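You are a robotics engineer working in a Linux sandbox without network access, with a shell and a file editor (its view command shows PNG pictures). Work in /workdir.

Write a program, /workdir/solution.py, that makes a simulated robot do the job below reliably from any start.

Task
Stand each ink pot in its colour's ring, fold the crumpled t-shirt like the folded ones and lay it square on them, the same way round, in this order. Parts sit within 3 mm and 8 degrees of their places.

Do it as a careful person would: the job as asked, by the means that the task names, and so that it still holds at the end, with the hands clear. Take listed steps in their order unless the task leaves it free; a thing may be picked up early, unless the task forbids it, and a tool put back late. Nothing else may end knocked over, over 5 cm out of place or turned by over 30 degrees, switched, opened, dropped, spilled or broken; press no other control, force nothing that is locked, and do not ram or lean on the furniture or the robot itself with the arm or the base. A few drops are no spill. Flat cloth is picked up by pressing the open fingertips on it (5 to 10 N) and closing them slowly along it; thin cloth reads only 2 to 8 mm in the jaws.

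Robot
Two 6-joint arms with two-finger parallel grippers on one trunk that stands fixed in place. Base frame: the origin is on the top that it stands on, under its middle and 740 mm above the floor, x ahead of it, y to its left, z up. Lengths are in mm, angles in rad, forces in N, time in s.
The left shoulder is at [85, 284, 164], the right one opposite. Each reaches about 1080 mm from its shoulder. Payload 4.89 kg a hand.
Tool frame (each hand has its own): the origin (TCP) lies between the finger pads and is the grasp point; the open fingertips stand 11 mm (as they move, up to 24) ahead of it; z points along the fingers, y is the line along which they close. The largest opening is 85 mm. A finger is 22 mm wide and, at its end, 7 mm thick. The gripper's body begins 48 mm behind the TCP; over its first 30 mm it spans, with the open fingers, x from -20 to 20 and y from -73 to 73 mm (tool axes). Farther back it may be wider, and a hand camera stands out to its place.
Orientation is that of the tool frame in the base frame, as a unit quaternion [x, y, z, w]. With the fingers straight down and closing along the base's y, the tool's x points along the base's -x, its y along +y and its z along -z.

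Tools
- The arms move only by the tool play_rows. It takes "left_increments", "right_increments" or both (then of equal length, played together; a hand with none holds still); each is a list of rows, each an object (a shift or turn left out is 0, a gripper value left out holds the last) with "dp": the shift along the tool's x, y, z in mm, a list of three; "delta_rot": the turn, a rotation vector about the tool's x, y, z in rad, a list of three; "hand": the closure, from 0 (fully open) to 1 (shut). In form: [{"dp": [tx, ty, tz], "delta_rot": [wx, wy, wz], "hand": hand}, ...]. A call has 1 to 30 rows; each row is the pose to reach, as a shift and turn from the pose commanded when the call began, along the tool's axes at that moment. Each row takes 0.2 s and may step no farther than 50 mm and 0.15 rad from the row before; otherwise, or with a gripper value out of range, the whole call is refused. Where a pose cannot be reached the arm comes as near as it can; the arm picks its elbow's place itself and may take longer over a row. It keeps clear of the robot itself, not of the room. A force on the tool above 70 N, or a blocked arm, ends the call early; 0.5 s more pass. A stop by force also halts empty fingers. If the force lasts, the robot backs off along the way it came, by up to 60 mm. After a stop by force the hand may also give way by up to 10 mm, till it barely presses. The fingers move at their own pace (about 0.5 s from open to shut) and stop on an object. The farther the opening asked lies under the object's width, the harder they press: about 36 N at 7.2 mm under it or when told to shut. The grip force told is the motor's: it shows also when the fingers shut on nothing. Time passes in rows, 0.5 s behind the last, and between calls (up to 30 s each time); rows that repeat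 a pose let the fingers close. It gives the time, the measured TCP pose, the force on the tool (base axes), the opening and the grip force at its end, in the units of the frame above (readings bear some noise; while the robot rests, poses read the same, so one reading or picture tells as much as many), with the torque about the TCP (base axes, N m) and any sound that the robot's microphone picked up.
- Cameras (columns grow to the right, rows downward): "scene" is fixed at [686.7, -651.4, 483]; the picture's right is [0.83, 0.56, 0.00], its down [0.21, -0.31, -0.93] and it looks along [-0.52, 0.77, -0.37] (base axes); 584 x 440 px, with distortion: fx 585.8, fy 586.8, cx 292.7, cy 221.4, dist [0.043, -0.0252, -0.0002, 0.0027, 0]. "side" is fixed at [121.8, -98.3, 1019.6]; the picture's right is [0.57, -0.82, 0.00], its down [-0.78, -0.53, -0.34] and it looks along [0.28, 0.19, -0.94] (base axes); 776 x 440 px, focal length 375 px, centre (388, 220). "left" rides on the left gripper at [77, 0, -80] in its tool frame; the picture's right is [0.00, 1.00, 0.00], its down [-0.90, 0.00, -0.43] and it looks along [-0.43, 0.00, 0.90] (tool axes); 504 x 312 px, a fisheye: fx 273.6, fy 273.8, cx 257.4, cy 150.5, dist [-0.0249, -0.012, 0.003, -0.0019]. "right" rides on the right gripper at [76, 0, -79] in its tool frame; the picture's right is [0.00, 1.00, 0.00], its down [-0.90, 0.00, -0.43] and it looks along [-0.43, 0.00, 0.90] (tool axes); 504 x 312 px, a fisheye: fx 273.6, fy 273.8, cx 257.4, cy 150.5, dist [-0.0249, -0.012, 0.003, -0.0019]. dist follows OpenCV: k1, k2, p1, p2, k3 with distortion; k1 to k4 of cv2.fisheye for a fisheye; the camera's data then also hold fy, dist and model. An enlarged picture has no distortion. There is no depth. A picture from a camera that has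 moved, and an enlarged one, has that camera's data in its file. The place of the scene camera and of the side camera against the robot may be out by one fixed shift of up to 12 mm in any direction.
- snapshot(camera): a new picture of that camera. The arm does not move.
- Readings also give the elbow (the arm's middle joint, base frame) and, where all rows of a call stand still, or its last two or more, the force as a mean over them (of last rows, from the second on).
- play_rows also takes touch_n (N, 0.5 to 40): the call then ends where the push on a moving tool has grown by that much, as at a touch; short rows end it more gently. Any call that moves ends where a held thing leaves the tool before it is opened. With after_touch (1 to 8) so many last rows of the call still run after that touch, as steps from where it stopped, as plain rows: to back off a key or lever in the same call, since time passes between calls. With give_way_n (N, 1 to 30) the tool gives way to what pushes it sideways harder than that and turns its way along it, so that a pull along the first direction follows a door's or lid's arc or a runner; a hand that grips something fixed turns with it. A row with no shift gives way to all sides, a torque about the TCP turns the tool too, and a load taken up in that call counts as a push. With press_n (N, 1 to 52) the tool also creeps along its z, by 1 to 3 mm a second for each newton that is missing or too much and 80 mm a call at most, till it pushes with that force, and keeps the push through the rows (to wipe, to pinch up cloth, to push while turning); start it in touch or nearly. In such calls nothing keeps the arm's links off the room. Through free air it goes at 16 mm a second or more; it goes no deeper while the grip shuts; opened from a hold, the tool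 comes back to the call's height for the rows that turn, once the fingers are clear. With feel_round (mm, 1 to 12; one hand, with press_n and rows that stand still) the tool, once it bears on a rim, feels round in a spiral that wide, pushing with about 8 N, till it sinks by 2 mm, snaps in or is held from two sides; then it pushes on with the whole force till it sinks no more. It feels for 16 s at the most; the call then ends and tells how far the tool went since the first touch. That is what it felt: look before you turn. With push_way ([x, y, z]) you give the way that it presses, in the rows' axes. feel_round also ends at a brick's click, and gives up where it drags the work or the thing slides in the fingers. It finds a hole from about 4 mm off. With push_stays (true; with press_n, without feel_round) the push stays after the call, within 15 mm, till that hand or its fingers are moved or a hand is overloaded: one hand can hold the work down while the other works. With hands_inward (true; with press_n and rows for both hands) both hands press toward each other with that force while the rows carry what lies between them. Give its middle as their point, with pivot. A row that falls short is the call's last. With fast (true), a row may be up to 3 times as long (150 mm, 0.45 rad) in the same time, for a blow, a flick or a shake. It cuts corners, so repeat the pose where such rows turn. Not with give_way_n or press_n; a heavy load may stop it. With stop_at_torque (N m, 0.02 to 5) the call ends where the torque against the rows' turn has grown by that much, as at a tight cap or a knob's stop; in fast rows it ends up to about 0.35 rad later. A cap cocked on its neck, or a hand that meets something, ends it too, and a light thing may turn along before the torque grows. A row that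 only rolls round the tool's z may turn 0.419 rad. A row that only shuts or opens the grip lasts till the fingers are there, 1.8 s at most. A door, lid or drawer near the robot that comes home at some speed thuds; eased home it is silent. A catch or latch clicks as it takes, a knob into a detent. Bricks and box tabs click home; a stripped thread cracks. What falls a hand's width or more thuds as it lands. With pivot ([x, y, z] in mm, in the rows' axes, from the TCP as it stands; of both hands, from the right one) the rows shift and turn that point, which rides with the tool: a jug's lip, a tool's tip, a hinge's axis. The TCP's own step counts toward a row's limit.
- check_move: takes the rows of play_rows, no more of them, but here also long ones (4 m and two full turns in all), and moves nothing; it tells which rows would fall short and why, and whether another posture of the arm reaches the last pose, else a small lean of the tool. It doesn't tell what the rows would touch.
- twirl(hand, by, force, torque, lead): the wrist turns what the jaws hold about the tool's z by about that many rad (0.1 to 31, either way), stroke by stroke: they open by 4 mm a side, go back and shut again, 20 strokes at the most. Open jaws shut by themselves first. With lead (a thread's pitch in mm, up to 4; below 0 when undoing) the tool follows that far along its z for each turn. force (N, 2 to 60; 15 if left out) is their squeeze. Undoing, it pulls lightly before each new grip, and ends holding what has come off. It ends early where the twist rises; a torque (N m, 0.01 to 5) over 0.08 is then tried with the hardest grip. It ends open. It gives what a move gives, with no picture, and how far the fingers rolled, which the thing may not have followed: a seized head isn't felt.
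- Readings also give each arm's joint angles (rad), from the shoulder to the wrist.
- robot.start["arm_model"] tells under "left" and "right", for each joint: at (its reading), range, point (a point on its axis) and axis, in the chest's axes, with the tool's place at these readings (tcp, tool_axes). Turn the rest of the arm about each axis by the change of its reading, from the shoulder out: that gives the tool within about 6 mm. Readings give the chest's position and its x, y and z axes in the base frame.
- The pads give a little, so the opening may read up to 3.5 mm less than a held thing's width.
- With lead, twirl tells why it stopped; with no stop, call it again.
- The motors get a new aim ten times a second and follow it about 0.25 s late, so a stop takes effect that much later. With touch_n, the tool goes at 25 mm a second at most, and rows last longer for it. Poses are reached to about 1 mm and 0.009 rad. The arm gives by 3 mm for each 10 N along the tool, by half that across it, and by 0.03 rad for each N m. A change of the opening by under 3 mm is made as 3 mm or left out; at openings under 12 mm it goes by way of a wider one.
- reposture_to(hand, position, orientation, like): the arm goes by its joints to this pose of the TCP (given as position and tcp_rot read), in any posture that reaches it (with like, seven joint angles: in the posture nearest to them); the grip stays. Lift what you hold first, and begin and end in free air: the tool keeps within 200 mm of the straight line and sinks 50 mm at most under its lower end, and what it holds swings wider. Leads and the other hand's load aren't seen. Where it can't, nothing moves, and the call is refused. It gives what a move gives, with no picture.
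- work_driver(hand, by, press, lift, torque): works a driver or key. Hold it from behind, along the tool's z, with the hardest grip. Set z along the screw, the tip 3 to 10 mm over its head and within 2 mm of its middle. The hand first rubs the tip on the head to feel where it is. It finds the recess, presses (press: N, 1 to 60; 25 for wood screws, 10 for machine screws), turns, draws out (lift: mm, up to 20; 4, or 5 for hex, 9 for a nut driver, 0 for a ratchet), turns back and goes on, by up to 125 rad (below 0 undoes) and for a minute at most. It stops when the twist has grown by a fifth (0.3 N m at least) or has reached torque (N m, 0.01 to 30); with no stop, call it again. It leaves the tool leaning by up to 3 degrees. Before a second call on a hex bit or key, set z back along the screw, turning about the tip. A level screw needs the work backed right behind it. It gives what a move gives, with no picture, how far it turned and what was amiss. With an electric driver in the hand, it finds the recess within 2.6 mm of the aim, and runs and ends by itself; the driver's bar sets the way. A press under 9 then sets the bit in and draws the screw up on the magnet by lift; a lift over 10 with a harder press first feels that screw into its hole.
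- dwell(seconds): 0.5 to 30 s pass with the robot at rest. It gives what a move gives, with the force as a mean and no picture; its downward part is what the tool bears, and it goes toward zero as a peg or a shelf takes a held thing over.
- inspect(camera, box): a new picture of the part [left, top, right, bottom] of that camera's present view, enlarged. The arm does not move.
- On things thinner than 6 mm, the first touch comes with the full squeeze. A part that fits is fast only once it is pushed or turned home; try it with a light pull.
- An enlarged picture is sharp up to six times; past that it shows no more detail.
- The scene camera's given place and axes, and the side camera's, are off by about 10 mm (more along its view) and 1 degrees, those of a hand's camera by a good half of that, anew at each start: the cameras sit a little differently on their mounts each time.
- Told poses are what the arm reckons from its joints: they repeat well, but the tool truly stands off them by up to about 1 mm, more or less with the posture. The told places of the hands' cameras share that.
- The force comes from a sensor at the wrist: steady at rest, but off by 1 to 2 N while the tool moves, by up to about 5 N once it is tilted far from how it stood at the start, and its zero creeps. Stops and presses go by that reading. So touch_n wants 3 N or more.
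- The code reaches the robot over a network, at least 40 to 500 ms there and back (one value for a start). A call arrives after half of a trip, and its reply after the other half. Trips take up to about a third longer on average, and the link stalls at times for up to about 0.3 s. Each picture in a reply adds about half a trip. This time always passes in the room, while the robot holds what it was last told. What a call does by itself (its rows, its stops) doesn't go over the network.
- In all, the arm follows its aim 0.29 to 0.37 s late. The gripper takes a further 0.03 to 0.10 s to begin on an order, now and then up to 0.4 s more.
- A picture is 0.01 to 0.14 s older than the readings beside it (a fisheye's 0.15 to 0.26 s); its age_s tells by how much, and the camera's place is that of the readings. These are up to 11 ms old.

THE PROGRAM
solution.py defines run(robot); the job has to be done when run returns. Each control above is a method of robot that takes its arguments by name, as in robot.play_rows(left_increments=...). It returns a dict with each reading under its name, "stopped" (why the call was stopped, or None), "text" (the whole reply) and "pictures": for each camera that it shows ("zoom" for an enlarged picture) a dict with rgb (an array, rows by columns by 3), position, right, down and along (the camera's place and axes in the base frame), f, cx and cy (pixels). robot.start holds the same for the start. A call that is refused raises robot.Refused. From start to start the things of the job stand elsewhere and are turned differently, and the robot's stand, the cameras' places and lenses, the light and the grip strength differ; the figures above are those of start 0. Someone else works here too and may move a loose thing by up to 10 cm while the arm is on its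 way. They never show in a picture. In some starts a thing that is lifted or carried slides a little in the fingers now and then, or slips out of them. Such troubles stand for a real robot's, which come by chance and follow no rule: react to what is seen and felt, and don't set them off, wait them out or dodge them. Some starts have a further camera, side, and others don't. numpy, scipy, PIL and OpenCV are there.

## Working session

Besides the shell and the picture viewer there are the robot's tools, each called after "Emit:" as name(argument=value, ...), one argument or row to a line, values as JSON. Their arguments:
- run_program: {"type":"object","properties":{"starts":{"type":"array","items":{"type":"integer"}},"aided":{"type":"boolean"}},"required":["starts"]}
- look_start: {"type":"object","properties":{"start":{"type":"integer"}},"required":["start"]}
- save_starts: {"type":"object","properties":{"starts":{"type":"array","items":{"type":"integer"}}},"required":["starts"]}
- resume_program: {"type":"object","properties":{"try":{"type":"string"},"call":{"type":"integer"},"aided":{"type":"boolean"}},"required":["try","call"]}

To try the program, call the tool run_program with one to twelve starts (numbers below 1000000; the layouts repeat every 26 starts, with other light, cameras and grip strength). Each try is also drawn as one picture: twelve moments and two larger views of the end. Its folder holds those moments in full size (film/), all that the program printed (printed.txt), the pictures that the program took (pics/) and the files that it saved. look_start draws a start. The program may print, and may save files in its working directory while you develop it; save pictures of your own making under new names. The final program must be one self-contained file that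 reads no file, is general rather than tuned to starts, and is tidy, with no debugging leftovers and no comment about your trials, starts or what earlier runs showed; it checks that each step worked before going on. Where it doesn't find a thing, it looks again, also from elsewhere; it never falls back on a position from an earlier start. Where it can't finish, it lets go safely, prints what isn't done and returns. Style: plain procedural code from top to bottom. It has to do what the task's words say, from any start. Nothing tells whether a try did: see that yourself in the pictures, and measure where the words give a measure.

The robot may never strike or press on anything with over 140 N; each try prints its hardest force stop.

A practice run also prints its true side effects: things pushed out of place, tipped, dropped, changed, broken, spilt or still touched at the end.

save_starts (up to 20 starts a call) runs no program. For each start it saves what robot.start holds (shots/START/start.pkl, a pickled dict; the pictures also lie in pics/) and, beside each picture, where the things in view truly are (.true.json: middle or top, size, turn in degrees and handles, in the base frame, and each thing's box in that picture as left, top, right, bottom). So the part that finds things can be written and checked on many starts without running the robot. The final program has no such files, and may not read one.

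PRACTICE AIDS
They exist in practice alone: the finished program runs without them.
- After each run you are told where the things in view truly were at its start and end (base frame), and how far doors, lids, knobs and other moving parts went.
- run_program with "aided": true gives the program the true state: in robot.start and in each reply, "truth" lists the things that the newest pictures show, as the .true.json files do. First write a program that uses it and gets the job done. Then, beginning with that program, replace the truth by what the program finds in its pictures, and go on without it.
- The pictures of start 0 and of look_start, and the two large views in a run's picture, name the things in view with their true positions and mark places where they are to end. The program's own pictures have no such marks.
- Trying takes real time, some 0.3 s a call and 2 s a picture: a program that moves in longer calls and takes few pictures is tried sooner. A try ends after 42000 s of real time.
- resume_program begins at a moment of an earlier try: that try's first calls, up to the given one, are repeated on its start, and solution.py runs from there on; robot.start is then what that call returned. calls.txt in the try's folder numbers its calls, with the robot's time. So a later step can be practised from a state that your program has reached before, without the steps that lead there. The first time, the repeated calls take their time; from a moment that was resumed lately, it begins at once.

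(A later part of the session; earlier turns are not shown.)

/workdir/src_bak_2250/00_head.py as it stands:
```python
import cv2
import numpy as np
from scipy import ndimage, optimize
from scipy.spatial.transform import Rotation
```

```bash
cd /workdir; cat src/00_head.py src/10_motion.py src/20_arm.py src/25_plan.py
```

```text
import cv2
import numpy as np
from scipy import ndimage, optimize, spatial
from scipy.spatial.transform import Rotation


# ---------------------------------------------------------------- poses and motion

HANDS = ('left', 'right')
UP = np.array([0., 0., 1.])
OPENING = 85.                        # mm between the pads when fully open
TIP = 24.                            # shut fingertips stand this far ahead of the TCP
STATE = {}                           # the robot, its last readings, and what has been found out about the room


class GiveUp(Exception):
    """The job cannot go on."""


def unit(v):
    v = np.asarray(v, float)
    return v / max(np.linalg.norm(v), 1e-9)


def distance(a, b):
    """Distance as seen from above."""
    return float(np.hypot(a[0] - b[0], a[1] - b[1]))


def heading(v):
    return np.degrees(np.arctan2(v[1], v[0]))


def direction(degrees):
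    return np.stack([np.cos(np.radians(degrees)), np.sin(np.radians(degrees))], -1)


def wrap(degrees):
    return (degrees + 180) % 360 - 180


def at(xy, z):
    return np.array([xy[0], xy[1], z], float)


def frame(origin, angle):
    """A flat frame: u runs along the heading `angle`, v to its left."""
    return np.r_[np.asarray(origin, float)[:2], angle]


def place(F, u, v, z=0.):
    u, v, z = np.broadcast_arrays(u, v, z)
    c, s = direction(F[2])
    return np.stack([F[0] + c * u - s * v, F[1] + s * u + c * v, z], -1).astype(float)


def local(F, points):
    c, s = direction(F[2])
    return (np.asarray(points, float)[..., :2] - F[:2]) @ np.array([[c, -s], [s, c]])


def spin(axis, degrees):
    return Rotation.from_rotvec(np.radians(degrees) * unit(axis)).as_matrix()


def down(yaw, pitch=0., roll=0.):
    """Fingers down, the camera on the side opposite to `yaw`; pitch swings the fingers toward `yaw`, roll to its left."""
    return spin(UP, yaw) @ spin([0, 1, 0], -pitch) @ spin([1, 0, 0], roll) @ np.diag([-1., 1., -1.])


def angle_between(R1, R2):
    return float(np.arccos(np.clip((np.trace(R1.T @ R2) - 1) / 2, -1, 1)))


def between(a, b, t):
    turn = Rotation.from_matrix(a[1].T @ b[1]).as_rotvec()
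    return a[0] + t * (b[0] - a[0]), a[1] @ Rotation.from_rotvec(t * turn).as_matrix()


def raised(pose_, height):
    return pose_[0] + height * UP, pose_[1]


def pose(hand):
    reading = STATE['reading']
    return np.array(reading[hand + '_position'], float), Rotation.from_quat(reading[hand + '_tcp_rot']).as_matrix()


def width(hand):
    return STATE['reading'][hand + '_width']


def play(paths, openings=None, **options):
    """Play rows (hand -> poses), with the jaws going to `openings` (hand -> mm, or a list with one entry a row).
    Returns why the hands did not get to the last row, or None."""
    count, scale = len(next(iter(paths.values()))), 3 if options.get('fast') else 1
    for first in range(0, count, 29):
        parts = {hand: path[first:first + 29] for hand, path in paths.items()}
        # An arm that lags may have farther to go to the first row than a row allows.
        lags = any(np.linalg.norm(part[0][0] - pose(hand)[0]) > 49.5 * scale or angle_between(part[0][1], pose(hand)[1]) > 0.149 * scale
                   for hand, part in parts.items())
        arguments = {}
        for hand, part in parts.items():
            p0, R0 = pose(hand)
            gaps = (openings or {}).get(hand)
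            rows = []
            for (p, R), gap in [(between((p0, R0), part[0], 0.5), None)] * lags + list(zip(part, gaps[first:] if isinstance(gaps, list) else [gaps] * count)):
                rows.append({'dp': (R0.T @ (p - p0)).tolist(), 'delta_rot': Rotation.from_matrix(R0.T @ R).as_rotvec().tolist()})
                if gap is not None:
                    rows[-1]['hand'] = float(np.clip(1 - gap / OPENING, 0, 1))
            arguments[hand + '_increments'] = rows
        STATE['reading'] = STATE['robot'].play_rows(**arguments, **options)
        log_call(parts, 0, options)  # DEV
        if STATE['reading']['stopped']:
            return STATE['reading']['stopped']
        ends = [(pose(hand), part[-1]) for hand, part in parts.items()]
        if any(np.linalg.norm(a[0] - b[0]) > 10 or angle_between(a[1], b[1]) > 0.08 for a, b in ends):
            return 'the arm fell short'
    return None


def rows_through(routes, starts, step=48., turn=0.145):
    """Rows through waypoints (hand -> equally many poses), the hands in time with each other. step: mm a row, or one value a waypoint."""
    paths, now = {hand: [] for hand in routes}, dict(starts)
    for k, length in enumerate(np.broadcast_to(step, len(next(iter(routes.values()))))):
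        count = int(np.ceil(max(max(np.linalg.norm(route[k][0] - now[hand][0]) / length, angle_between(now[hand][1], route[k][1]) / turn, 1)
                                for hand, route in routes.items())))
        for hand, route in routes.items():
            paths[hand] += [between(now[hand], route[k], (i + 1) / count) for i in range(count)]
            now[hand] = route[k]
    return paths


def move(routes, step=48., openings=None, **options):
    starts = {hand: pose(hand) for hand in routes}
    return play(rows_through(routes, starts, step, 0.43 if options.get('fast') else 0.145), openings, **options)


def jaws(hands, opening):
    return move({hand: [pose(hand)] for hand in hands}, openings={hand: opening for hand in hands})


# ---------------------------------------------------------------- the arms' shape, and room for it

FOOT = {'left': np.array([60., 420., 164.]), 'right': np.array([60., -420., 164.])}     # where an arm's first two axes meet
UPPER_ARM, FOREARM, WRIST_SIDE, WRIST, TOOL = 425., 392., 133.5, 100., 242.
# Balls (x, y, z, radius) that cover each link in its own axes, with the margin that the robot keeps from itself.
LINKS = [np.array(balls, float) for balls in (
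    [(0, 0, -105, 82), (0, 0, 5, 77)],
    [(80, 0, 0, 75), (143, 0, 0, 84), *[(138, y, 0, 56) for y in range(95, 356, 65)], (166, 425, 0, 75), (70, 425, 0, 66)],
    [*[(7, y, 0, 52) for y in range(10, 336, 65)], (2, 392, 0, 60), (64, 392, 0, 42), (126, 392, 0, 52)],
    [(-48, 0, 0, 44), (0, -28, 0, 50), (0, 34, 0, 47)],
    [(0, 0, -160, 42), (0, 0, -110, 34), (0, 48, -59, 24), (0, -48, -59, 24), (83, 0, -102, 23), (-50, 0, -94, 28), (0, 0, -8, 30), (0, 0, 11, 26)])]
SHOULDER_BALLS, WRIST_BALLS, FINGER_BALLS = 2, 20, 29                                   # where these begin among an arm's balls
TRUNK_BALLS = np.array([(6, 0, 25, 52), (-5, 0, 75, 38), (10, 0, 118, 24), (-70, 0, 118, 32),
                        *[(24 - 0.215 * z, 0, z, 19) for z in range(150, 900, 40)]], float)
SILL_DEPTH, SILL_HEIGHT = 72., 222.  # the window sill that sticks out of the wall behind the arms


def arm_balls(hand, p, R):
    """Balls (x, y, z, radius) that cover the arm with its tool at each of these poses, and the room left in its joints (mm)."""
    p, R = np.reshape(p, (-1, 3)), np.reshape(R, (-1, 3, 3))
    base = FOOT[hand] + 0 * p
    side = -1. if hand == 'left' else 1.
    wrist = p - TOOL * R[:, :, 2]
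    x, y, _ = (wrist - base).T
    radius = np.hypot(x, y)
    swing = np.arctan2(y, x) - side * np.arcsin(WRIST_SIDE / np.maximum(radius, WRIST_SIDE + 1))
    out = np.c_[np.cos(swing), np.sin(swing), 0 * swing]
    across = side * np.cross(UP, out)
    link = side * np.cross(R[:, :, 2], across)
    bend = np.linalg.norm(link, axis=1)
    link /= np.maximum(bend, 1e-6)[:, None]
    forearm_end = wrist - WRIST_SIDE * across - WRIST * link
    h, v = ((forearm_end - base) * out).sum(1), (forearm_end - base)[:, 2]
    span = np.hypot(h, v)
    lift = np.arctan2(v, h) + np.arccos(np.clip((UPPER_ARM ** 2 + span ** 2 - FOREARM ** 2) / (2 * UPPER_ARM * span), -1, 1))
    upper = UPPER_ARM * (np.cos(lift)[:, None] * out + np.sin(lift)[:, None] * UP)
    roll = np.arctan2((R[:, :, 1] * link).sum(1), -(R[:, :, 0] * link).sum(1))
    room = np.min([3 * (UPPER_ARM + FOREARM - 2 - span), span - 150, radius - WRIST_SIDE - 40,
                   300 * (2.95 - abs(roll)), 300 * (bend - 0.3)], axis=0)
    elbow = base + upper
    frames = [(base, np.eye(3)), (base, np.dstack([across, upper / UPPER_ARM])), (elbow, np.dstack([across, (forearm_end - elbow) / FOREARM])),
              (wrist, np.dstack([link, R[:, :, 2]])), (p, R)]
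    centres = [origin[:, None] + balls[:, :axes.shape[-1]] @ np.swapaxes(axes, -1, -2) for (origin, axes), balls in zip(frames, LINKS)]
    return np.dstack([np.hstack(centres), np.tile(np.vstack(LINKS)[:, 3], (len(p), 1))]), room


def gap_between(a, b):
    """Least gap between two sets of balls, over any leading axes."""
    a, b = a.astype(np.float32), b.astype(np.float32)
    square = (a[..., :3] ** 2).sum(-1)[..., :, None] + (b[..., :3] ** 2).sum(-1)[..., None, :] - 2 * a[..., :3] @ np.swapaxes(b[..., :3], -1, -2)
    return (np.sqrt(np.maximum(square, 0)) - a[..., :, None, 3] - b[..., None, :, 3]).min((-1, -2))


def outside(points, F, half):
    """How far points lie outside the rectangle with these half sides, as seen from above."""
    return np.linalg.norm(np.maximum(abs(local(F, points)) - half, 0), axis=-1)


def arm_room(hand, p, R):
    """The arm's balls at each pose, and its least room there: in its joints, to the table, walls, trunk, itself and what stands about."""
    balls, room = arm_balls(hand, p, R)
    moving, links = balls[:, SHOULDER_BALLS:], balls[:, SHOULDER_BALLS:FINGER_BALLS]
    rooms = [room, (links[..., 2] - links[..., 3]).min(1) + 12, gap_between(balls[:, WRIST_BALLS:], balls[:, :9]), gap_between(moving, TRUNK_BALLS)]
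    for normal, limit in STATE['walls']:
        gap = limit - moving[..., :2] @ normal
        if normal[0] < -0.3:
            gap = np.minimum(gap - 25, np.hypot(np.maximum(gap - SILL_DEPTH, 0), np.maximum(abs(moving[..., 2] - SILL_HEIGHT) - 25, 0)))
        rooms.append((gap - moving[..., 3]).min(1) + 6)
    rooms += [(np.hypot(outside(links, F, half), np.maximum(links[..., 2] - top, 0)) - links[..., 3]).min(1) + 12 for F, half, top in STATE['blocks']]
    return balls, np.min(rooms, axis=0)


def clearance(hand, *poses):
    return float(arm_room(hand, [p for p, _ in poses], [R for _, R in poses])[1].min())


def room_along(paths):
    """Least room while the hands play these rows together; a hand without rows stands still."""
    arms = {hand: arm_room(hand, *zip(*paths.get(hand, [pose(hand)]))) for hand in HANDS}
    return float(min(gap_between(arms['left'][0], arms['right'][0]).min(), *(arms[hand][1].min() for hand in paths)))


def other_hand(hand):
    return 'right' if hand == 'left' else 'left'


def outward(hand, p):
    """Heading from the arm's foot to p."""
    return heading(np.asarray(p)[:2] - FOOT[hand][:2])


# ---------------------------------------------------------------- paths that leave room

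ROOM = 32.                           # mm of clearance that counts as ample
TIGHT = 2.                           # and the least that will do


def tilt_to(z):
    """The shortest turn from fingers-down to fingers along z."""
    return spin(np.cross(-UP, z), np.degrees(np.arccos(np.clip(-z[2], -1, 1))))


def swing_of(hand, wrist):
    """Heading of the arm's plane, and the wrist's bearing and distance from the arm's foot."""
    bearing, radius = outward(hand, wrist), max(distance(wrist, FOOT[hand]), WRIST_SIDE + 1)
    return bearing + (1 if hand == 'left' else -1) * np.degrees(np.arcsin(WRIST_SIDE / radius)), bearing, radius


def arc(hand, a, b, bulge):
    """Closely spaced poses from a to b that go round the arm's foot, `bulge` mm wider halfway, and never wind the wrist through its stop."""
    ends = []
    for p, R in (a, b):
        swing, bearing, radius = swing_of(hand, p - TOOL * R[:, 2])
        ends.append(np.r_[bearing, radius, p[2], wrap(heading(-(tilt_to(R[:, 2]).T @ R)[:, 0]) - swing), R[:, 2]])
    poses = []
    for t in np.linspace(0, 1, 17)[1:-1]:
        bearing, radius, z, twist, *along = ends[0] + t * (ends[1] - ends[0])
        wrist, along = at(FOOT[hand][:2] + (radius + bulge * np.sin(np.pi * t)) * direction(bearing), 0), unit(along)
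        poses.append((at(wrist + TOOL * along, z), tilt_to(along) @ down(swing_of(hand, wrist)[0] + twist)))
    return poses + [b]


def spaced(poses, count=None):
    """Rows along a chain of poses, as few as the row limits allow or `count` of them."""
    cost = [max(np.linalg.norm(b[0] - a[0]) / 47, angle_between(a[1], b[1]) / 0.14, 1e-6) for a, b in zip(poses, poses[1:])]
    marks = np.r_[0, np.cumsum(cost)]
    rows = []
    for mark in np.linspace(0, marks[-1], (count or int(np.ceil(marks[-1]))) + 1)[1:]:
        k = min(np.searchsorted(marks, mark, 'right'), len(cost)) - 1
        rows.append(between(poses[k], poses[k + 1], (mark - marks[k]) / cost[k]))
    return rows


def chain_to(hand, start, goal, floor, bulge):
    """Poses from start to goal: straight up to `floor`, across, and straight down."""
    up, over = [(at(p, max(p[2], floor)), R) for p, R in (start, goal)]
    return [start, up] + arc(hand, up, over, bulge) + [goal]


def rest_pose(hand):
    """Out of the way, on the arm's own side."""
    rests = [(at(FOOT[hand][:2] + 480 * direction(bearing), 260), down(bearing)) for bearing in np.arange(40, -40, -10) * (1 if hand == 'left' else -1)]
    return rests[np.argmax(np.minimum(arm_room(hand, *zip(*rests))[1], 2 * ROOM))]


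def room_alone(hand, p, R):
    """The arm's least room at each pose while the other arm rests."""
    balls, room = arm_room(hand, p, R)
    return np.minimum(room, gap_between(balls, arm_balls(other_hand(hand), *rest_pose(other_hand(hand)))[0]))


def orders_of_travel(goals, floor):
    """Ways to reach the goals, the plainest first. Each is a list of stages: the goals of that stage, and the height to keep."""
    for height in (floor, floor + 120):
        yield [(goals, height)]
        for first in HANDS if len(goals) == 2 else ():
            yield [({hand: goals[hand]}, height) for hand in (first, other_hand(first))]
    for height in (floor, floor + 150):
        for first in HANDS:
            second = other_hand(first)
            yield [({hand: goal}, height) for hand, goal in ((first, rest_pose(first)), (second, goals.get(second)), (first, goals.get(first))) if goal]
        yield [({hand: rest_pose(hand) for hand in HANDS}, height), (goals, height)]


def parted(poses, gap):
    """Poses of both hands, each moved by `gap` away from the other."""
    away = at(unit(unit((poses['left'][0] - poses['right'][0])[:2]) + [0, 1]), 0)
    return {hand: (poses[hand][0] + side * gap * away, poses[hand][1]) for hand, side in zip(HANDS, (1, -1))}


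def ways_of_travel(goals, floor):
    """The orders of travel, then the same with wider arcs, and with the hands parting first or closing in at last."""
    for bulge in (0, 80, -60):
        yield from ((bulge, stages) for stages in orders_of_travel(goals, floor))
    for before, after in ((0, 60), (60, 0), (60, 60), (0, 120), (120, 0)) if len(goals) == 2 else ():
        first = [(parted({hand: pose(hand) for hand in HANDS}, before), floor)] * bool(before)
        yield from ((0, first + stages + [(goals, 0)] * bool(after)) for stages in orders_of_travel(parted(goals, after), floor))


def plan_travel(goals, floor, wanted):
    best = -1e9, None
    for bulge, stages in ways_of_travel(goals, floor):
        where, paths = {hand: pose(hand) for hand in HANDS}, {hand: [] for hand in HANDS}
        for targets, height in stages:
            chains = {hand: chain_to(hand, where[hand], goal, height, bulge) for hand, goal in targets.items()}
            count = max(len(spaced(chain)) for chain in chains.values())
            for hand in HANDS:
                paths[hand] += spaced(chains[hand], count) if hand in chains else [where[hand]] * count
            where.update(targets)
        paths = {hand: paths[hand] for hand in HANDS if any(hand in targets for targets, _ in stages)}
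        room = room_along(paths)
        if room > best[0] + 3:
            best = room, paths
        if room >= min(wanted, room_along({hand: path[:1] + path[-1:] for hand, path in paths.items()}) - 3):
            break
    log('   travel room', best[0]); best[0] < 5 and why_room(best[1])  # DEV
    if best[0] < min(TIGHT, room_along({hand: [pose(hand)] for hand in goals}) - 5):
        raise GiveUp('the arms have no room to get where they have to')
    return best[1]


def travel(goals, floor=120., openings=None):
    """Bring the hands to their goals (hand -> pose) through free air. Returns None, or why the call was stopped."""
    for attempt in range(3):
        paths = plan_travel(goals, floor + 40 * attempt, ROOM * (1 + attempt))
        count = len(next(iter(paths.values())))
        late = {hand: [None] * min(2, count - 1) + [gap] * count for hand, gap in (openings or {}).items()}
        why = play(paths, late)
        if why is None or STATE['reading']['stopped']:
            return why
        if attempt == 1:
            play(plan_travel({hand: rest_pose(hand) for hand in HANDS}, floor, ROOM))
    raise GiveUp('the arms cannot get where they have to')


def travel_alone(hand, goal, floor=120., opening=None):
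    """One hand goes to its goal while the other makes way."""
    return travel({hand: goal, other_hand(hand): rest_pose(other_hand(hand))}, floor, None if opening is None else {hand: opening})


def tip_pose(tip, R):
    """The pose at which the lowest edge of the shut fingertips is as high as `tip`, and their middle is over it."""
    return np.asarray(tip, float) - TIP * R[..., 2] + UP * 11 * abs(R[..., 2, :1]), R


TILTS = np.array([(pitch, roll) for roll in (0, 15, -15, 30, -30, 45, -45) for pitch in (0, 10, -10, 20, -20, 32, -32, 45, -45, 58, -58)])
TILTED = np.array([down(0, *tilt) for tilt in TILTS])


def crowding(room):
    return np.maximum(ROOM - room, 0) ** 2 / 4


def leanings(hand, track, turn, keep):
    """For each waypoint the likeliest tilts of this hand: their costs, numbers, positions, rotations and arm balls."""
    frames = []
    for n, (x, y, z, closing) in enumerate(track):
        # On the table both fingertips must touch, and near it an opening finger must not dig in.
        count = 9 if n == 0 else 55 if n == len(track) - 1 or z < 20 else len(TILTS)
        p, R = tip_pose([x, y, z], spin(UP, closing + turn) @ TILTED[:count])
        balls, room = arm_room(hand, p, R)
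        if n in (0, len(track) - 1):
            room = np.minimum(room, arm_room(hand, p + 80 * UP, R)[1] + 10)       # the hand comes and goes from above
        cost = np.hypot(*TILTS[:count].T) ** 2 / (50 if n == 0 else 150 if n == len(track) - 1 else 600) + crowding(room)
        cost += 2 * abs(abs(turn) - 90) * (n == 0)
        best = np.argsort(cost)[:keep]
        if room.max() < TIGHT - 5:
            return None
        frames.append((cost[best], best, p[best], R[best], balls[best, SHOULDER_BALLS:]))
    return frames


def least_cost(frames):
    return sum(frame_[0][0] for frame_ in frames)


def ways_to_follow(hand, track, keep):
    """The leanings for either way round of the hand; where both are cramped, also for pinches that are a little askew."""
    ways = []
    for turns in ((90, -90), (70, 110, -70, -110)):
        if min(map(least_cost, ways), default=1e9) > 70:
            ways += filter(None, (leanings(hand, track, turn, keep) for turn in turns))
    return sorted(ways, key=least_cost)[:3]


def lean_together(first, second):
    """The smoothest run of tilts for both hands that keeps the arms apart: its cost, and each hand's poses."""
    totals = []
    for n, (a, b) in enumerate(zip(first, second)):
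        total = a[0][:, None] + b[0][None] + crowding(gap_between(a[4][:, None], b[4][None]))
        if n:
            total = total + ((totals[-1][:, None] + change(first, n)[:, :, None]).min(0)[:, :, None] + change(second, n)).min(1)
        totals.append(total)
    picks = [np.unravel_index(totals[-1].argmin(), totals[-1].shape)]
    for n in range(len(totals) - 1, 0, -1):
        before = totals[n - 1] + change(first, n)[:, picks[0][0], None] + change(second, n)[None, :, picks[0][1]]
        picks.insert(0, np.unravel_index(before.argmin(), before.shape))
    return totals[-1].min(), [[(f[2][pick[k]], f[3][pick[k]]) for f, pick in zip(frames, picks)] for k, frames in enumerate((first, second))]


def change(frames, n):
    """Cost of going from each tilt at the waypoint before n to each tilt at n."""
    length = np.linalg.norm(frames[n][2].mean(0) - frames[n - 1][2].mean(0))
    return ((TILTS[frames[n - 1][1]][:, None] - TILTS[frames[n][1]][None]) ** 2).sum(2) / (30 + length)


def crossed(spots):
    """Whether the arms would have to reach across each other, which they cannot do from apart."""
    return all(side * wrap(outward(hand, spots[hand]) - outward(hand, spots[other_hand(hand)])) < 0 for hand, side in zip(HANDS, (1, -1)))


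def room_of(plan):
    return room_along(rows_through(plan, {hand: poses[0] for hand, poses in plan.items()}, 30))


def plan_grips(tracks, keep=24, limit=1e9):
    """Which hand follows which of two tracks, and how it leans on the way. A track's waypoints are x, y, z of the fingertips and the
    heading along which the fingers close; the first is where they pinch. Returns a cost and hand -> poses, or None."""
    best = limit, None
    for hands in (HANDS, HANDS[::-1]):
        if any(crossed({hand: track[n] for hand, track in zip(hands, tracks)}) for n in (0, -1)):
            continue
        options = []
        for hand, track in zip(hands, tracks):
            options.append(ways_to_follow(hand, track, keep) if all(options) else [])
        for first in options[0]:
            for second in options[1]:
                if least_cost(first + second) < best[0]:
                    cost, poses = lean_together(first, second)
                    plan = dict(zip(hands, poses))
                    cost += 2 * crowding(room_of(plan)) if cost < best[0] else 0
                    if cost < best[0]:
                        best = cost, plan
    return best
```

```bash
cd /workdir; cat src/30_see.py src/40_room.py src/90_run.py; cat dev/devlib.py dev/env.py dev/t_pots.py dev/fl.sh
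```

```text
# ---------------------------------------------------------------- pictures

MOUNT_PLAY = np.array([5, 5, 5, 0.6, 0.6, 0.6])       # how far a hand's camera may sit off its told place (mm) and axes (degrees)


def project(picture, points):
    """Pixels (column, row) at which these points show."""
    d = np.asarray(points, float) - picture['position']
    x, y, z = d @ picture['right'], d @ picture['down'], d @ picture['along']
    if picture.get('model') == 'fisheye':
        k, r = picture['dist'], np.hypot(x, y) + 1e-9
        t = np.minimum(np.arctan2(r, z), 1.35)
        scale = t * (1 + k[0] * t ** 2 + k[1] * t ** 4 + k[2] * t ** 6 + k[3] * t ** 8) / r
    else:
        scale = 1 / np.maximum(z, 1.)
    return np.stack([picture['cx'] + picture['f'] * x * scale, picture['cy'] + picture.get('fy', picture['f']) * y * scale], -1)


def rays(picture, pixels):
    pixels = np.asarray(pixels, float)
    x = (pixels[..., 0] - picture['cx']) / picture['f']
    y = (pixels[..., 1] - picture['cy']) / picture.get('fy', picture['f'])
    z = np.ones_like(x)
    if picture.get('model') == 'fisheye':
        k, r = picture['dist'], np.hypot(x, y) + 1e-9
        t = r
        for _ in range(8):
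            t = r / (1 + k[0] * t ** 2 + k[1] * t ** 4 + k[2] * t ** 6 + k[3] * t ** 8)
        x, y, z = x * np.sin(t) / r, y * np.sin(t) / r, np.cos(t)
    d = x[..., None] * picture['right'] + y[..., None] * picture['down'] + z[..., None] * picture['along']
    return d / np.linalg.norm(d, axis=-1, keepdims=True)


def on_plane(picture, pixels, z):
    d = rays(picture, pixels)
    return picture['position'] + d * (z - picture['position'][2]) / np.minimum(d[..., 2:], -1e-3)


def mounted(picture, mount):
    """The picture with its camera where it truly sits: `mount` is its shift (mm) and turn (degrees) in the tool's axes."""
    R, told = picture['tool'][1], picture['told']
    turn = R @ Rotation.from_rotvec(np.radians(mount[3:])).as_matrix() @ R.T
    return dict(picture, position=told[0] + R @ mount[:3], right=turn @ told[1], down=turn @ told[2], along=turn @ told[3])


def take(hand, box=None):
    """A picture of that hand's camera (enlarged, with a box), with a mask of what the robot leaves clear in it."""
    robot = STATE['robot']
    reply = robot.snapshot(camera=hand) if box is None else robot.inspect(camera=hand, box=box)
    STATE['reading'] = {**STATE['reading'], **reply}
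    picture = reply['pictures'][hand if box is None else 'zoom']
    told = [np.array(picture[key], float) for key in ('position', 'right', 'down', 'along')]
    picture = mounted(dict(picture, told=told, tool=pose(hand), hand=hand), STATE['mount'][hand])
    picture['clear'] = finger_mask(picture, width(hand)) & arm_mask(picture)
    note_picture(picture, reply)  # DEV
    return picture


def arm_mask(picture):
    height, breadth = picture['rgb'].shape[:2]
    d = rays(picture, np.dstack(np.meshgrid(np.arange(1, breadth, 3), np.arange(1, height, 3))))
    balls = np.vstack([TRUNK_BALLS + [0, 0, 0, 15]] + [arm_balls(hand, *pose(hand))[0][0, :16 if hand == picture['hand'] else None] for hand in HANDS])
    toward = balls[:, :3] - picture['position']
    hidden = (d @ toward.T > np.sqrt(np.maximum((toward ** 2).sum(1) - (balls[:, 3] + 10) ** 2, 0))).any(2)
    return cv2.resize((~hidden).astype(np.uint8), (breadth, height), interpolation=cv2.INTER_NEAREST)


def finger_mask(picture, opening):
    p, R = picture['tool']
    half, tip = opening / 2, TIP - 13 * (opening / OPENING) ** 2
    clear = np.ones(picture['rgb'].shape[:2], np.uint8)
    for side in (1, -1):
        corners = [(x, side * y, z) for x in (-14, 14) for y, z in ((half - 3, tip + 3), (half + 13, tip + 3), (half + 26, -28), (half - 3, -28))]
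        links = [(x, side * y, z) for x in (-22, 22) for y, z in ((half + 30, tip - 38), (half - 5, tip - 42), (0, -55), (0, -85), (80, -85))]
        for part in (corners, links):
            pixels = np.clip(project(picture, p + np.array(part) @ R.T), -5000, 5000)
            cv2.fillConvexPoly(clear, cv2.convexHull(pixels.astype(np.int32)), 0)
    return clear


def viewpoint(hand, target, yaw, height, lead=0.):
    """A pose whose camera sees `target` from this far, from as straight above as the arm allows, and what it costs.
    The picture's lower edge is toward `yaw`; the target shows `lead` degrees above its middle."""
    slants = np.array([0, 10, -10, 20, -20, 30, 40, 50, 60])
    sights = np.array([at(np.sin(slant) * direction(outward(hand, target)), -np.cos(slant)) for slant in np.radians(slants)])
    R = np.array([tilt_to(sight) for sight in sights]) @ down(yaw, lead - 25.5)
    p = at(target, 0) - height * sights - R @ [77., 0., -80.]
    cost = abs(slants) + crowding(room_alone(hand, p, R) - 10)
    return cost.min(), (p[cost.argmin()], R[cost.argmin()])


def plan_view(picture, F, us, vs, z):
    """The picture laid onto the level z (rows along u, columns along v), and where it holds anything."""
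    pixels = project(picture, place(F, us[:, None], vs[None], z)).astype(np.float32)
    rgb = cv2.remap(picture['rgb'], pixels[..., 0], pixels[..., 1], cv2.INTER_LINEAR).astype(np.float32)
    return rgb, cv2.remap(picture['clear'], pixels[..., 0], pixels[..., 1], cv2.INTER_NEAREST) > 0


def tints(rgb, blur=1.):
    """Log ratios of red and of blue to green, and the log brightness."""
    logs = np.log(cv2.GaussianBlur(np.asarray(rgb, np.float32), (0, 0), blur) + 6)
    return np.dstack([logs[..., 0] - logs[..., 1], logs[..., 2] - logs[..., 1]]), logs.mean(2)


def commonest(tint):
    counts, a, b = np.histogram2d(tint[:, 0], tint[:, 1], 100, [[-1, 1], [-1, 1]])
    i, j = np.unravel_index(ndimage.gaussian_filter(counts, 1.5).argmax(), counts.shape)
    return np.array([a[i], b[j]]) + 0.01


def disc(radius):
    return cv2.getStructuringElement(cv2.MORPH_ELLIPSE, (2 * int(radius) + 1,) * 2)


def opened(mask, radius):
    return cv2.morphologyEx(mask.astype(np.uint8), cv2.MORPH_OPEN, disc(radius)) > 0


def closed(mask, radius):
    return cv2.morphologyEx(mask.astype(np.uint8), cv2.MORPH_CLOSE, disc(radius)) > 0


def bare_mask(tint, seen):
    """Where the green top shows."""
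    green = -tint.mean(2)
    likely = seen & (tint[..., 0] < 0.05) & (green > 0.06)
    usual = np.median(green[likely]) if likely.any() else 1.
    return seen & (tint[..., 0] < 0.08) & (green > usual / 2) & (green < usual + 0.16)


def cloth_mask(rgb, seen, step):
    """Pale cloth on the green top; doubtful pixels go to the side that no sharp edge parts them from. step: mm a pixel."""
    tint, light = tints(rgb, max(1.5 / step, 0.6))
    green = seen & (tint[..., 0] < -0.12) & (light > 3)
    if not green.any():
        return green
    table, floor = commonest(tint[green]), np.median(light[green])
    pale = seen & (np.linalg.norm(tint - table, axis=2) > 0.14) & (np.abs(tint - [0.04, -0.07]).max(2) < 0.16) & (light > floor - 0.1)
    if not pale.any():
        return pale
    cloth = np.median(tint[pale], 0)
    along = (tint - table) @ (cloth - table) / np.sum((cloth - table) ** 2)
    apart = np.linalg.norm(tint - cloth, axis=2)
    marks = np.zeros(seen.shape, np.int32)
    marks[opened((along < 0.4) & (np.linalg.norm(tint - table, axis=2) < apart), 4 / step) | opened(apart > 0.25, 11 / step)
          | opened(light < floor - 0.7, 5 / step) | ~seen] = 1
    marks[opened(seen & (along > 0.85) & (apart < 0.12) & (light > floor - 0.25), 4 / step)] = 2
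    flooded = cv2.watershed((255 * np.sqrt(cv2.GaussianBlur(rgb, (0, 0), max(1 / step, 0.5)) / 255)).astype(np.uint8), marks)
    mask = (flooded == 2) | ((flooded < 0) & (along > 0.6) & seen)
    return opened(ndimage.binary_fill_holes(closed(mask, 3 / step)), 4 / step)


def fit_round(picture, guess, circles, reach):
    """Where an upright round thing stands, from the colour steps along its outline. circles: (radius, z) of its top rim and,
    for a cylinder, of its foot. Looks within `reach` of the guess. Returns the place and the share of the outline that agrees."""
    top, step = circles[0][1], 0.5
    offsets = np.arange(-60 - reach, 60 + reach, step)
    rgb, seen = plan_view(picture, frame(guess, 0), offsets, offsets, top)
    image = np.sqrt(cv2.GaussianBlur(rgb, (0, 0), 1.2))
    normals = direction(np.arange(0, 360, 6))
    eye = picture['position']

    def outline(middle):
        rims = np.array([eye[:2] + (middle + radius * normals - eye[:2]) * (eye[2] - top) / (eye[2] - z) for radius, z in circles])
        return rims[(rims * normals).sum(2).argmax(0), np.arange(len(normals))]

    def steps(points, apart):
        cells = [((points + side * apart * normals - guess[:2] - offsets[0]) / step).astype(np.float32) for side in (1, -1)]
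        a, b = [cv2.remap(image, c[..., 1], c[..., 0], cv2.INTER_LINEAR) for c in cells]
        return np.linalg.norm(a - b, axis=-1) * np.minimum(*[cv2.remap(seen.astype(np.uint8), c[..., 1], c[..., 0], cv2.INTER_NEAREST) for c in cells])

    shifts = place(BASE, *np.meshgrid(*[np.arange(-reach, reach + 0.1, 1.)] * 2))[..., :2].reshape(-1, 2)
    middle = guess[:2] + shifts[np.minimum(steps(outline(guess[:2]) + shifts[:, None], 2.3), 4.).mean(1).argmax()]
    out = np.arange(-3, 3.01, 0.25)
    for _ in range(3):
        profile = steps(outline(middle) + out[:, None, None] * normals, 1.)
        peak = np.maximum(profile - 0.7 * profile.max(0), 0) + 1e-9
        edge, weight = out @ peak / peak.sum(0), np.clip(profile.max(0) - 0.4, 0, 1)
        fit = optimize.least_squares(lambda q: np.r_[weight * (normals @ q[:2] + q[2] - edge), 0.3 * q], np.zeros(3), loss='cauchy', f_scale=0.4).x
        middle = middle + fit[:2]
    log('   round', middle, 'grow', fit[2] * 10, 'share', 100 * np.mean((abs(edge - fit[2]) < 1) & (weight > 0.3)))  # DEV
    return middle, np.mean((abs(edge - fit[2]) < 1) & (weight > 0.3)) * (1 - max(abs(fit[2]) - 1.5, 0) / 4)


# ---------------------------------------------------------------- the table and what is on it

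BASE = frame((0, 0), 0)
CELL = 4.
MAP_X, MAP_Y = np.arange(-400, 1400, CELL), np.arange(-1000, 1200, CELL)
MAP = place(BASE, MAP_X[:, None], MAP_Y[None])[..., :2]
RACK_HALF = np.array([140., 32.])


def overview(pictures):
    """A map from several pictures: where the bare top shows, what was seen at all, and how much redder than blue it is."""
    bare, warmth, nearest = np.zeros(MAP.shape[:2], bool), np.zeros(MAP.shape[:2]), np.full(MAP.shape[:2], 1000.)
    for picture in pictures:
        rgb, seen = plan_view(picture, BASE, MAP_X, MAP_Y, 5.)
        tint, _ = tints(rgb, 0.8)
        away = np.linalg.norm(MAP - picture['position'][:2], axis=2)
        better = ndimage.binary_erosion(seen, iterations=3) & (away < nearest)
        bare[better], warmth[better], nearest[better] = bare_mask(tint, seen)[better], (tint[..., 0] - tint[..., 1])[better], away[better]
    return bare, nearest < 1000, warmth


def find_edges(bare, seen, warmth):
    """The top's straight edges as (outward normal, distance from the origin), and those of them at which a wall rises."""
    labels, count = ndimage.label(opened(bare, 3))
    top = np.isin(labels, 1 + np.nonzero(np.bincount(labels.ravel())[1:] * CELL ** 2 > 250 ** 2)[0])
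    if not top.any():
        return [], []
    outer = MAP[top & ~ndimage.binary_erosion(top)]
    rim = MAP[top & ndimage.binary_dilation(seen & ~top) & ndimage.binary_erosion(seen, iterations=5)]
    normals = direction(np.arange(0, 360, 0.5))
    limits = np.percentile(outer @ normals.T, 99, axis=0)
    support = (abs(rim @ normals.T - limits) < 10).sum(0).reshape(4, -1)
    best = support.sum(0).argmax()
    edges, walls = [], []
    for k in np.nonzero(support[:, best] * CELL > 200)[0] * support.shape[1] + best:
        along = rim @ normals[k]
        edges.append((normals[k], np.median(along[abs(along - limits[k]) < 14])))
        beyond = seen & (abs(MAP @ normals[k] - edges[-1][1] - 90) < 60)
        if not beyond.any() or np.median(warmth[beyond]) < np.median(warmth[top]) + 0.24:        # the floor is wood, the walls are grey
            walls.append(edges[-1])
    return edges, walls


def on_table(points):
    """How far these points are inside the top's edges."""
    points = np.asarray(points)[..., :2]
    return np.min([limit - points @ normal for normal, limit in STATE['edges']] + [np.full(points.shape[:-1], 1000.)], axis=0)


def find_rack(things, bare):
    """The frame of the long block that has bare top along both of its sides."""
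    offsets = place(BASE, *np.meshgrid(*[np.arange(-44, 45) * CELL] * 2, indexing='ij'))
    best = 0.55, None
    for angle in range(0, 180, 4):
        q = local(frame((0, 0), angle), offsets)
        parts = [(things, (abs(q) < RACK_HALF - 6).all(2))] + [(bare, (abs(q - [0, side * 52]) < [RACK_HALF[0], 8]).all(2)) for side in (1, -1)]
        shares = np.array([cv2.filter2D(mask.astype(np.float32), -1, (part / part.sum()).astype(np.float32)) for mask, part in parts])
        score = shares[0] * np.minimum(shares[1:].min(0) + 0.2, 1)
        if score.max() > best[0]:
            best = score.max(), frame(MAP.reshape(-1, 2)[score.argmax()], angle)
    log('rack', best)  # DEV
    return best[1]


def find_garments(things, seen):
    """The large patches on the top, the squarest first: middle, and whether all of it was in view."""
    labels, count = ndimage.label(opened(things, 6))
    patches = []
    for k in range(1, count + 1):
        points = MAP[labels == k]
        if len(points) * CELL ** 2 > 110 ** 2:
            border = ndimage.binary_dilation(labels == k, iterations=3) & (labels != k)
            fill = len(points) * CELL ** 2 / np.prod(np.add(cv2.minAreaRect(points.astype(np.float32))[1], CELL))
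            patches.append((-fill, *points.mean(0), seen[border].mean() > 0.9, len(points) * CELL ** 2 / 100))
    log('patches', patches)  # DEV
    return [(np.array([x, y]), whole) for _, x, y, whole, _ in sorted(patches)]


def read_overview(pictures):
    """Note the edges and walls; returns the rack's frame and the garments."""
    bare, seen, warmth = overview(pictures)
    STATE['edges'], walls = find_edges(bare, seen, warmth)
    STATE['walls'] = STATE['walls'][:1] + walls
    things = seen & ~bare & (on_table(MAP) > 12)
    rack = find_rack(ndimage.binary_fill_holes(closed(things, 3)), bare)
    if rack is not None:
        things &= outside(MAP, rack, RACK_HALF) > 15
    return rack, find_garments(things, seen)


def survey():
    """Look the top over, from further places while something is missing. Returns the pictures, the rack, the heap and the pile."""
    tag('survey')  # DEV
    views = {hand: viewpoint(hand, target, 0, 590)[1] for hand, target in (('left', (370, 400)), ('right', (340, -180)))}
    travel(views)
    pictures = [take(hand) for hand in HANDS]
    further = [(800, 550), (650, 50), (250, 650), (350, -550)]
    for attempt in range(7):
        rack, garments = read_overview(pictures)
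        log('edges', [(heading(n), d) for n, d in STATE['edges']], 'walls', [(heading(n), d) for n, d in STATE['walls']])  # DEV
        cut = [middle for middle, whole in garments if not whole and attempt < 3]
        if rack is not None and len(garments) == 2 and not cut:
            return pictures, rack, garments[1][0], garments[0][0]
        if not cut and not further:
            break
        target = cut[attempt % len(cut)] if cut else further.pop(0)
        cost, view, hand = min(((*viewpoint(hand, target, outward(hand, target), 560, 8), hand) for hand in HANDS), key=lambda o: o[0])
        if cost < 100:
            travel_alone(hand, view)
            pictures.append(take(hand))
    raise GiveUp('the rack, the t-shirt or the pile was not found')


# ---------------------------------------------------------------- the job

def put_all_down():
    """Lower whatever the hands still hold till it bears, let go of it, and lift them clear."""
    holding = [hand for hand in HANDS if holds_cloth(hand) and STATE['reading'][hand + '_finger_force'] > 5]
    for hand in holding:
        p, R = pose(hand)
        move({hand: [(at(p, min(p[2], 110)), R), (at(p, GRIP_HEIGHT - 6), R)]}, touch_n=5)
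    jaws(HANDS, 60)
    move({hand: [(at(pose(hand)[0], max(pose(hand)[0][2], LOOK_HEIGHT)), pose(hand)[1])] for hand in HANDS})


def run(robot):
    STATE.update({'robot': robot, 'reading': robot.start, 'walls': [(np.array([-1., 0.]), 235.)], 'blocks': [], 'edges': [],
                  'mount': {hand: np.zeros(6) for hand in HANDS}, 'looked again': False})
    note_truth(robot.start)  # DEV
    left_to_do = ['stand the ink pots in their rings', 'fold the t-shirt and lay it on the pile']
    try:
        pictures, rack, heap, pile = survey()
        patch = cloth_patch(pictures, heap, 10.)
        stand_pots(pictures, rack, np.vstack([patch['outline'][::8], patch['points'][::150]]) if patch else np.zeros((0, 2)))
        left_to_do.pop(0)
        if dev_skip('shirt'): return  # DEV
        fold_shirt(heap, pile)
        print('Done: the ink pots stand in their rings, and the t-shirt lies folded on the pile.')
    except (GiveUp, robot.Refused) as reason:
        log('GAVE UP', str(reason))  # DEV
        print(f'Stopped: {reason}. Not done: {"; ".join(left_to_do)}.')
        put_all_down()

import os, time, pickle, json, threading
START = int(os.getcwd().split('start')[-1].split('_')[0]) if 'start' in os.getcwd() else 0
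T0 = time.time()
def fmt(x):
    if isinstance(x, dict): return {k: fmt(v) for k, v in x.items()}
    if isinstance(x, (list, tuple)): return [fmt(v) for v in x]
    return np.round(np.asarray(x, float), 1).tolist() if isinstance(x, (np.ndarray, np.floating, float)) else x
def log(*a):
    with open('log.txt', 'a') as f: print(*[fmt(x) for x in a], file=f)
def _bark():
    log('WATCHDOG'); os._exit(3)
_dog = threading.Timer(float(os.environ.get('DOG', 5400)), _bark); _dog.daemon = True; _dog.start()
def log_call(paths, first, options):
    r = STATE['reading']; STATE['ncall'] = STATE.get('ncall', 0) + 1
    err = {h: np.linalg.norm(pose(h)[0]-paths[h][:first+30][-1][0]) for h in paths}
    log(f"  #{STATE['ncall']} t={r['time_s']} real={time.time()-T0:.0f} rows={len(next(iter(paths.values())))}", options or '',
        *[f"{h[0]}:{np.round(pose(h)[0]).astype(int).tolist()} e={err[h]:.0f} F={np.round(r[h+'_force'],1).tolist()} {r.get(h+'_torque') if options else ''} w={width(h)}" for h in paths], (r['stopped'] or '')[:80], r.get('sound') or '')
    if max(err.values()) > 10 and not options.get('press_n') and not options.get('touch_n'):
        log('  TEXT', r['text'][:200].replace('\n', ' | '), '...', r['text'][-400:].replace('\n', ' | '))
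        pickle.dump((paths, {k: v for k, v in r.items() if k != 'pictures'}), open(f"short{STATE['ncall']}.pkl", 'wb'))
def note_truth(r):
    for t in r.get('truth') or []: STATE.setdefault('truth', {})[t['name']] = t
def note_picture(p, reply):
    STATE['ncall'] = STATE.get('ncall', 0) + 1; note_truth(reply)
    os.makedirs('my', exist_ok=True); STATE['nkeep'] = STATE.get('nkeep', 0) + 1
    n = f"my/{STATE['nkeep']:03d}_{STATE.get('tag', 'pic')}"
    cv2.imwrite(n + '.png', p['rgb'][:, :, ::-1])
    pickle.dump((p, {k: v for k, v in STATE['reading'].items() if k not in ('pictures', 'arm_model')}, dict(STATE.get('truth', {}))), open(n + '.pkl', 'wb'))
    log('  pic', n, 'call', STATE['ncall'])
def tag(t): STATE['tag'] = t
def true_shirt(tag=''):
    t = STATE.get('truth', {}).get('crumpled cream t-shirt')
    if t: log(tag, 'TRUTH', {k: np.round(v).astype(int).tolist() if isinstance(v, list) else v for k, v in t.items() if k not in ('name', 'box', 'corners')})
def true_at(name):
    t = STATE.get('truth', {}).get(name)
    return None if t is None else np.array(t['centre'])
def dev_scene(t='mid', cam='scene'):
    r = STATE['robot'].snapshot(camera=cam); note_truth(r); STATE['ncall'] += 1
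    os.makedirs('my', exist_ok=True); STATE['nkeep'] = STATE.get('nkeep', 0) + 1
    cv2.imwrite(f"my/{STATE['nkeep']:03d}_{t}.png", r['pictures'][cam]['rgb'][:, :, ::-1])
RACK_AT = {0:(377,-175,0),1:(285,-36,45),2:(532,211,45),3:(327,-325,0),5:(327,-225,0),9:(214,-107,45),11:(532,211,45),12:(567,246,45),14:(567,246,45),15:(532,211,45),16:(567,246,45),21:(532,211,45),22:(277,-175,0),23:(377,-275,0),24:(327,-225,0),25:(327,-225,0)}
def table_frame(s=None):
    x, y, a = RACK_AT.get((START if s is None else s) % 26, RACK_AT[0])
    return frame(place(frame((x, y), -a), -377, 175), -a)
def true_room(s=None):
    T = table_frame(s); U, V = direction(T[2]), direction(T[2] + 90)
    STATE['walls'] = [(np.array([-1., 0]), 235.), (-U, -U @ place(T, -235, 0)[:2]), (V, V @ place(T, 0, 825)[:2])]
    return T
def variant():
    for f in ([] if 'V' in os.environ else sorted(os.listdir('/workdir/queue'))):
        try: os.rename('/workdir/queue/' + f, 'variant_' + f)
        except OSError: continue
        log('VARIANT', f, time.strftime('%H:%M:%S')); return f
    return os.environ.get('V', 'A')
def dev_pot(p):
    P = [np.array(t['centre']) for n, t in STATE.get('truth', {}).items() if n.endswith(' ink pot')]
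    return None if p is None or not P else min((q[:2] - p for q in P), key=np.linalg.norm)
def dev_outline(p, patch, z):
    if patch is None: return
    im = p['rgb'][:, :, ::-1].copy(); im[p['clear'] == 0] //= 2
    for x, y in project(p, np.c_[patch['outline'], np.full(len(patch['outline']), z)])[::2]: cv2.circle(im, (int(round(x)), int(round(y))), 0, (255, 0, 255))
    cv2.imwrite(f"my/{STATE['nkeep']:03d}_{STATE.get('tag')}_o.jpg", im)
def dev_keep(**kw):
    K = STATE.setdefault('kept', {}); K.update(kw)
    pickle.dump((dict(K), {k: v for k, v in STATE.items() if k in ('walls', 'blocks', 'edges', 'mount', 'rack', 'ncall', 'nkeep')}), open(f"keep{STATE['ncall']}.pkl", 'wb')); log('KEPT at call', STATE['ncall'])
def why_room(paths):
    B = {}
    for h in HANDS:
        p, R = zip(*paths.get(h, [pose(h)])); balls, room = arm_balls(h, p, R); B[h] = balls; m = balls[:, 2:]; k = balls[:, 2:FINGER_BALLS]
        parts = dict(joint=room, table=(k[..., 2] - k[..., 3]).min(1) + 12, self=gap_between(balls[:, WRIST_BALLS:], balls[:, :9]), trunk=gap_between(m, TRUNK_BALLS))
        parts.update({f'wall{j}': ((lambda g: g if n[0] > -.3 else np.minimum(g - 25, np.hypot(np.maximum(g - 72, 0), np.maximum(abs(m[..., 2] - 222) - 25, 0))))(l - m[..., :2] @ n) - m[..., 3]).min(1) + 6 for j, (n, l) in enumerate(STATE['walls'])})
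        parts.update({f'block{j}': (np.hypot(outside(k, F, half), np.maximum(k[..., 2] - top, 0)) - k[..., 3]).min(1) + 12 for j, (F, half, top) in enumerate(STATE['blocks'])})
        low = {k: (int(v.min()), int(v.argmin()), p[v.argmin()].round().tolist()) for k, v in parts.items() if v.min() < 20}
        low and log('      why', h, len(p), low)
    g = gap_between(B['left'], B['right']); g.min() < 20 and log('      why arms', g.min(), int(g.argmin()))
DEVOPT = dict(skip=set(), offsets={})
def dev_skip(what): return what in DEVOPT['skip']
def dev_offset(k): return np.array(DEVOPT['offsets'].pop(k, (0., 0.)))
def dev_end(pile):
    if not DEVOPT.get('end'): return
    best = None
    for yaw in pile[2] + np.array([-90, 90, -60, -120, 180]):
        R = down(yaw, 38); p = at(pile, 55) - 270 * (R @ [-0.43, 0, 0.9]) - R @ [77., 0, -80]
        if room_alone('left', p, R)[0] > 20:
            try: travel_alone('left', (p, R), opening=OPENING)
            except GiveUp: return
            tag('endside'); take('left', [110, 50, 400, 260]); return
"exec this: loads src + devlib into the caller's globals, logs to stdout"
import os,sys,glob,pickle
os.makedirs('/tmp/e_start0',exist_ok=True); os.chdir('/tmp/e_start0')
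for f in sorted(glob.glob('/workdir/src/[0-9]*.py'))+['/workdir/dev/devlib.py']: exec(compile(open(f).read(),f,'exec'))
sys.path.insert(0,'/workdir/dev'); from mont import mont
def log(*a):
    if not os.environ.get('QUIET'): print(*[fmt(x) for x in a])
def fresh(s):
    global START; START=s
    STATE.clear(); st=pickle.load(open(f'/workdir/shots/{s%26}/start.pkl','rb'))
    STATE.update(reading=st, walls=[], blocks=[], mount={h: np.zeros(6) for h in HANDS}); return true_room(s)
def pics(pattern):
    return [pickle.load(open(f,'rb'))+(f,) for f in sorted(glob.glob('/workdir/runs/'+pattern))]
def show(ims,cols,labs=None,name='a'): mont([np.clip(i,0,255).astype(np.uint8) for i in ims],cols,f'/workdir/view/{name}.png',labs or ['']*len(ims))
np.set_printoptions(precision=1,suppress=True,linewidth=170)
import os; os.environ['QUIET']='1'
exec(open('/workdir/dev/env.py').read())
NAMES=dict(black=np.zeros(2),teal=direction(179.),green=direction(-125.),orange=direction(-62.),red=direction(-10.))
from collections import Counter
C=Counter(); errs=[]
for run in sorted(sum([glob.glob('/workdir/runs/'+a+'_start*') for a in sys.argv[1:]],[])):
    s=int(run.split('start')[-1]); T=fresh(s); U,V=direction(T[2]),direction(T[2]+90)
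    STATE['edges']=[(U,U@place(T,570,0)[:2])]+STATE['walls'][1:]
    STATE['rack']=frame(place(T,377,-175),T[2]); n=0
    for p,r,truth,f in pics(os.path.basename(run)+'/my/*.pkl'):
        kind=f[:-4].split('_')[-1]
        if 'clear' not in p or kind not in ('pot','search','rackl','rackr','survey','check'): continue
        n+=1
        if n>45: break
        pots={k:np.array(truth[k+' ink pot']['centre']) for k in NAMES if k+' ink pot' in truth}
        if kind=='check':
            for i,k in enumerate(NAMES):
                ring=ring_places(STATE['rack'])[i]
                if k not in pots: continue
                inn=distance(pots[k],ring)<12
                got=stands_in_ring(p,NAMES[k],pots[k][:2] if inn else ring); C['check',inn,bool(got)]+=1
                if inn!=got: print('CHECK',f[14:],k,inn,got)
            continue
        if kind=='pot':
            p['clear']=finger_mask(p,r[p['hand']+'_width']); k=min(pots,key=lambda k:distance(pots[k],p['tool'][0])); todo=[k]; near,reach=p['tool'][0][:2],130
        else: todo=list(pots); near,reach=STATE['rack'][:2],400
        for k in todo:
            if on_rack(pots[k]): continue
            got=find_pot(p,NAMES[k],near,reach)
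            px=project(p,at(pots[k],49)).astype(int); vis=all(0<=px[i]<p['rgb'].shape[1-i] for i in (0,1)) and p['clear'][px[1],px[0]]>0
            res='none' if got is None else 'ok' if distance(got,pots[k])<(3 if kind=='pot' else 8 if kind=='search' else 25) else 'WRONG'
            C[kind[:4],bool(vis),res]+=1
            if kind=='pot' and res=='ok': errs.append(distance(got,pots[k]))
            if res=='WRONG' or res=='none' and kind=='pot': print(f[14:],k,res,got,pots[k][:2],vis)
print(sorted(C.items(),key=str)); print(np.percentile(errs,[50,90,100])*10)
#!/bin/bash
# fl.sh logfile: the gist
grep -v "^  #\|round\|travel room\|   frame\|pic my\|in ring\|^pot \|^ring\|TRUTH\|KEPT\|^rack\|^patches" $1 | cut -c1-${W:-200}
```

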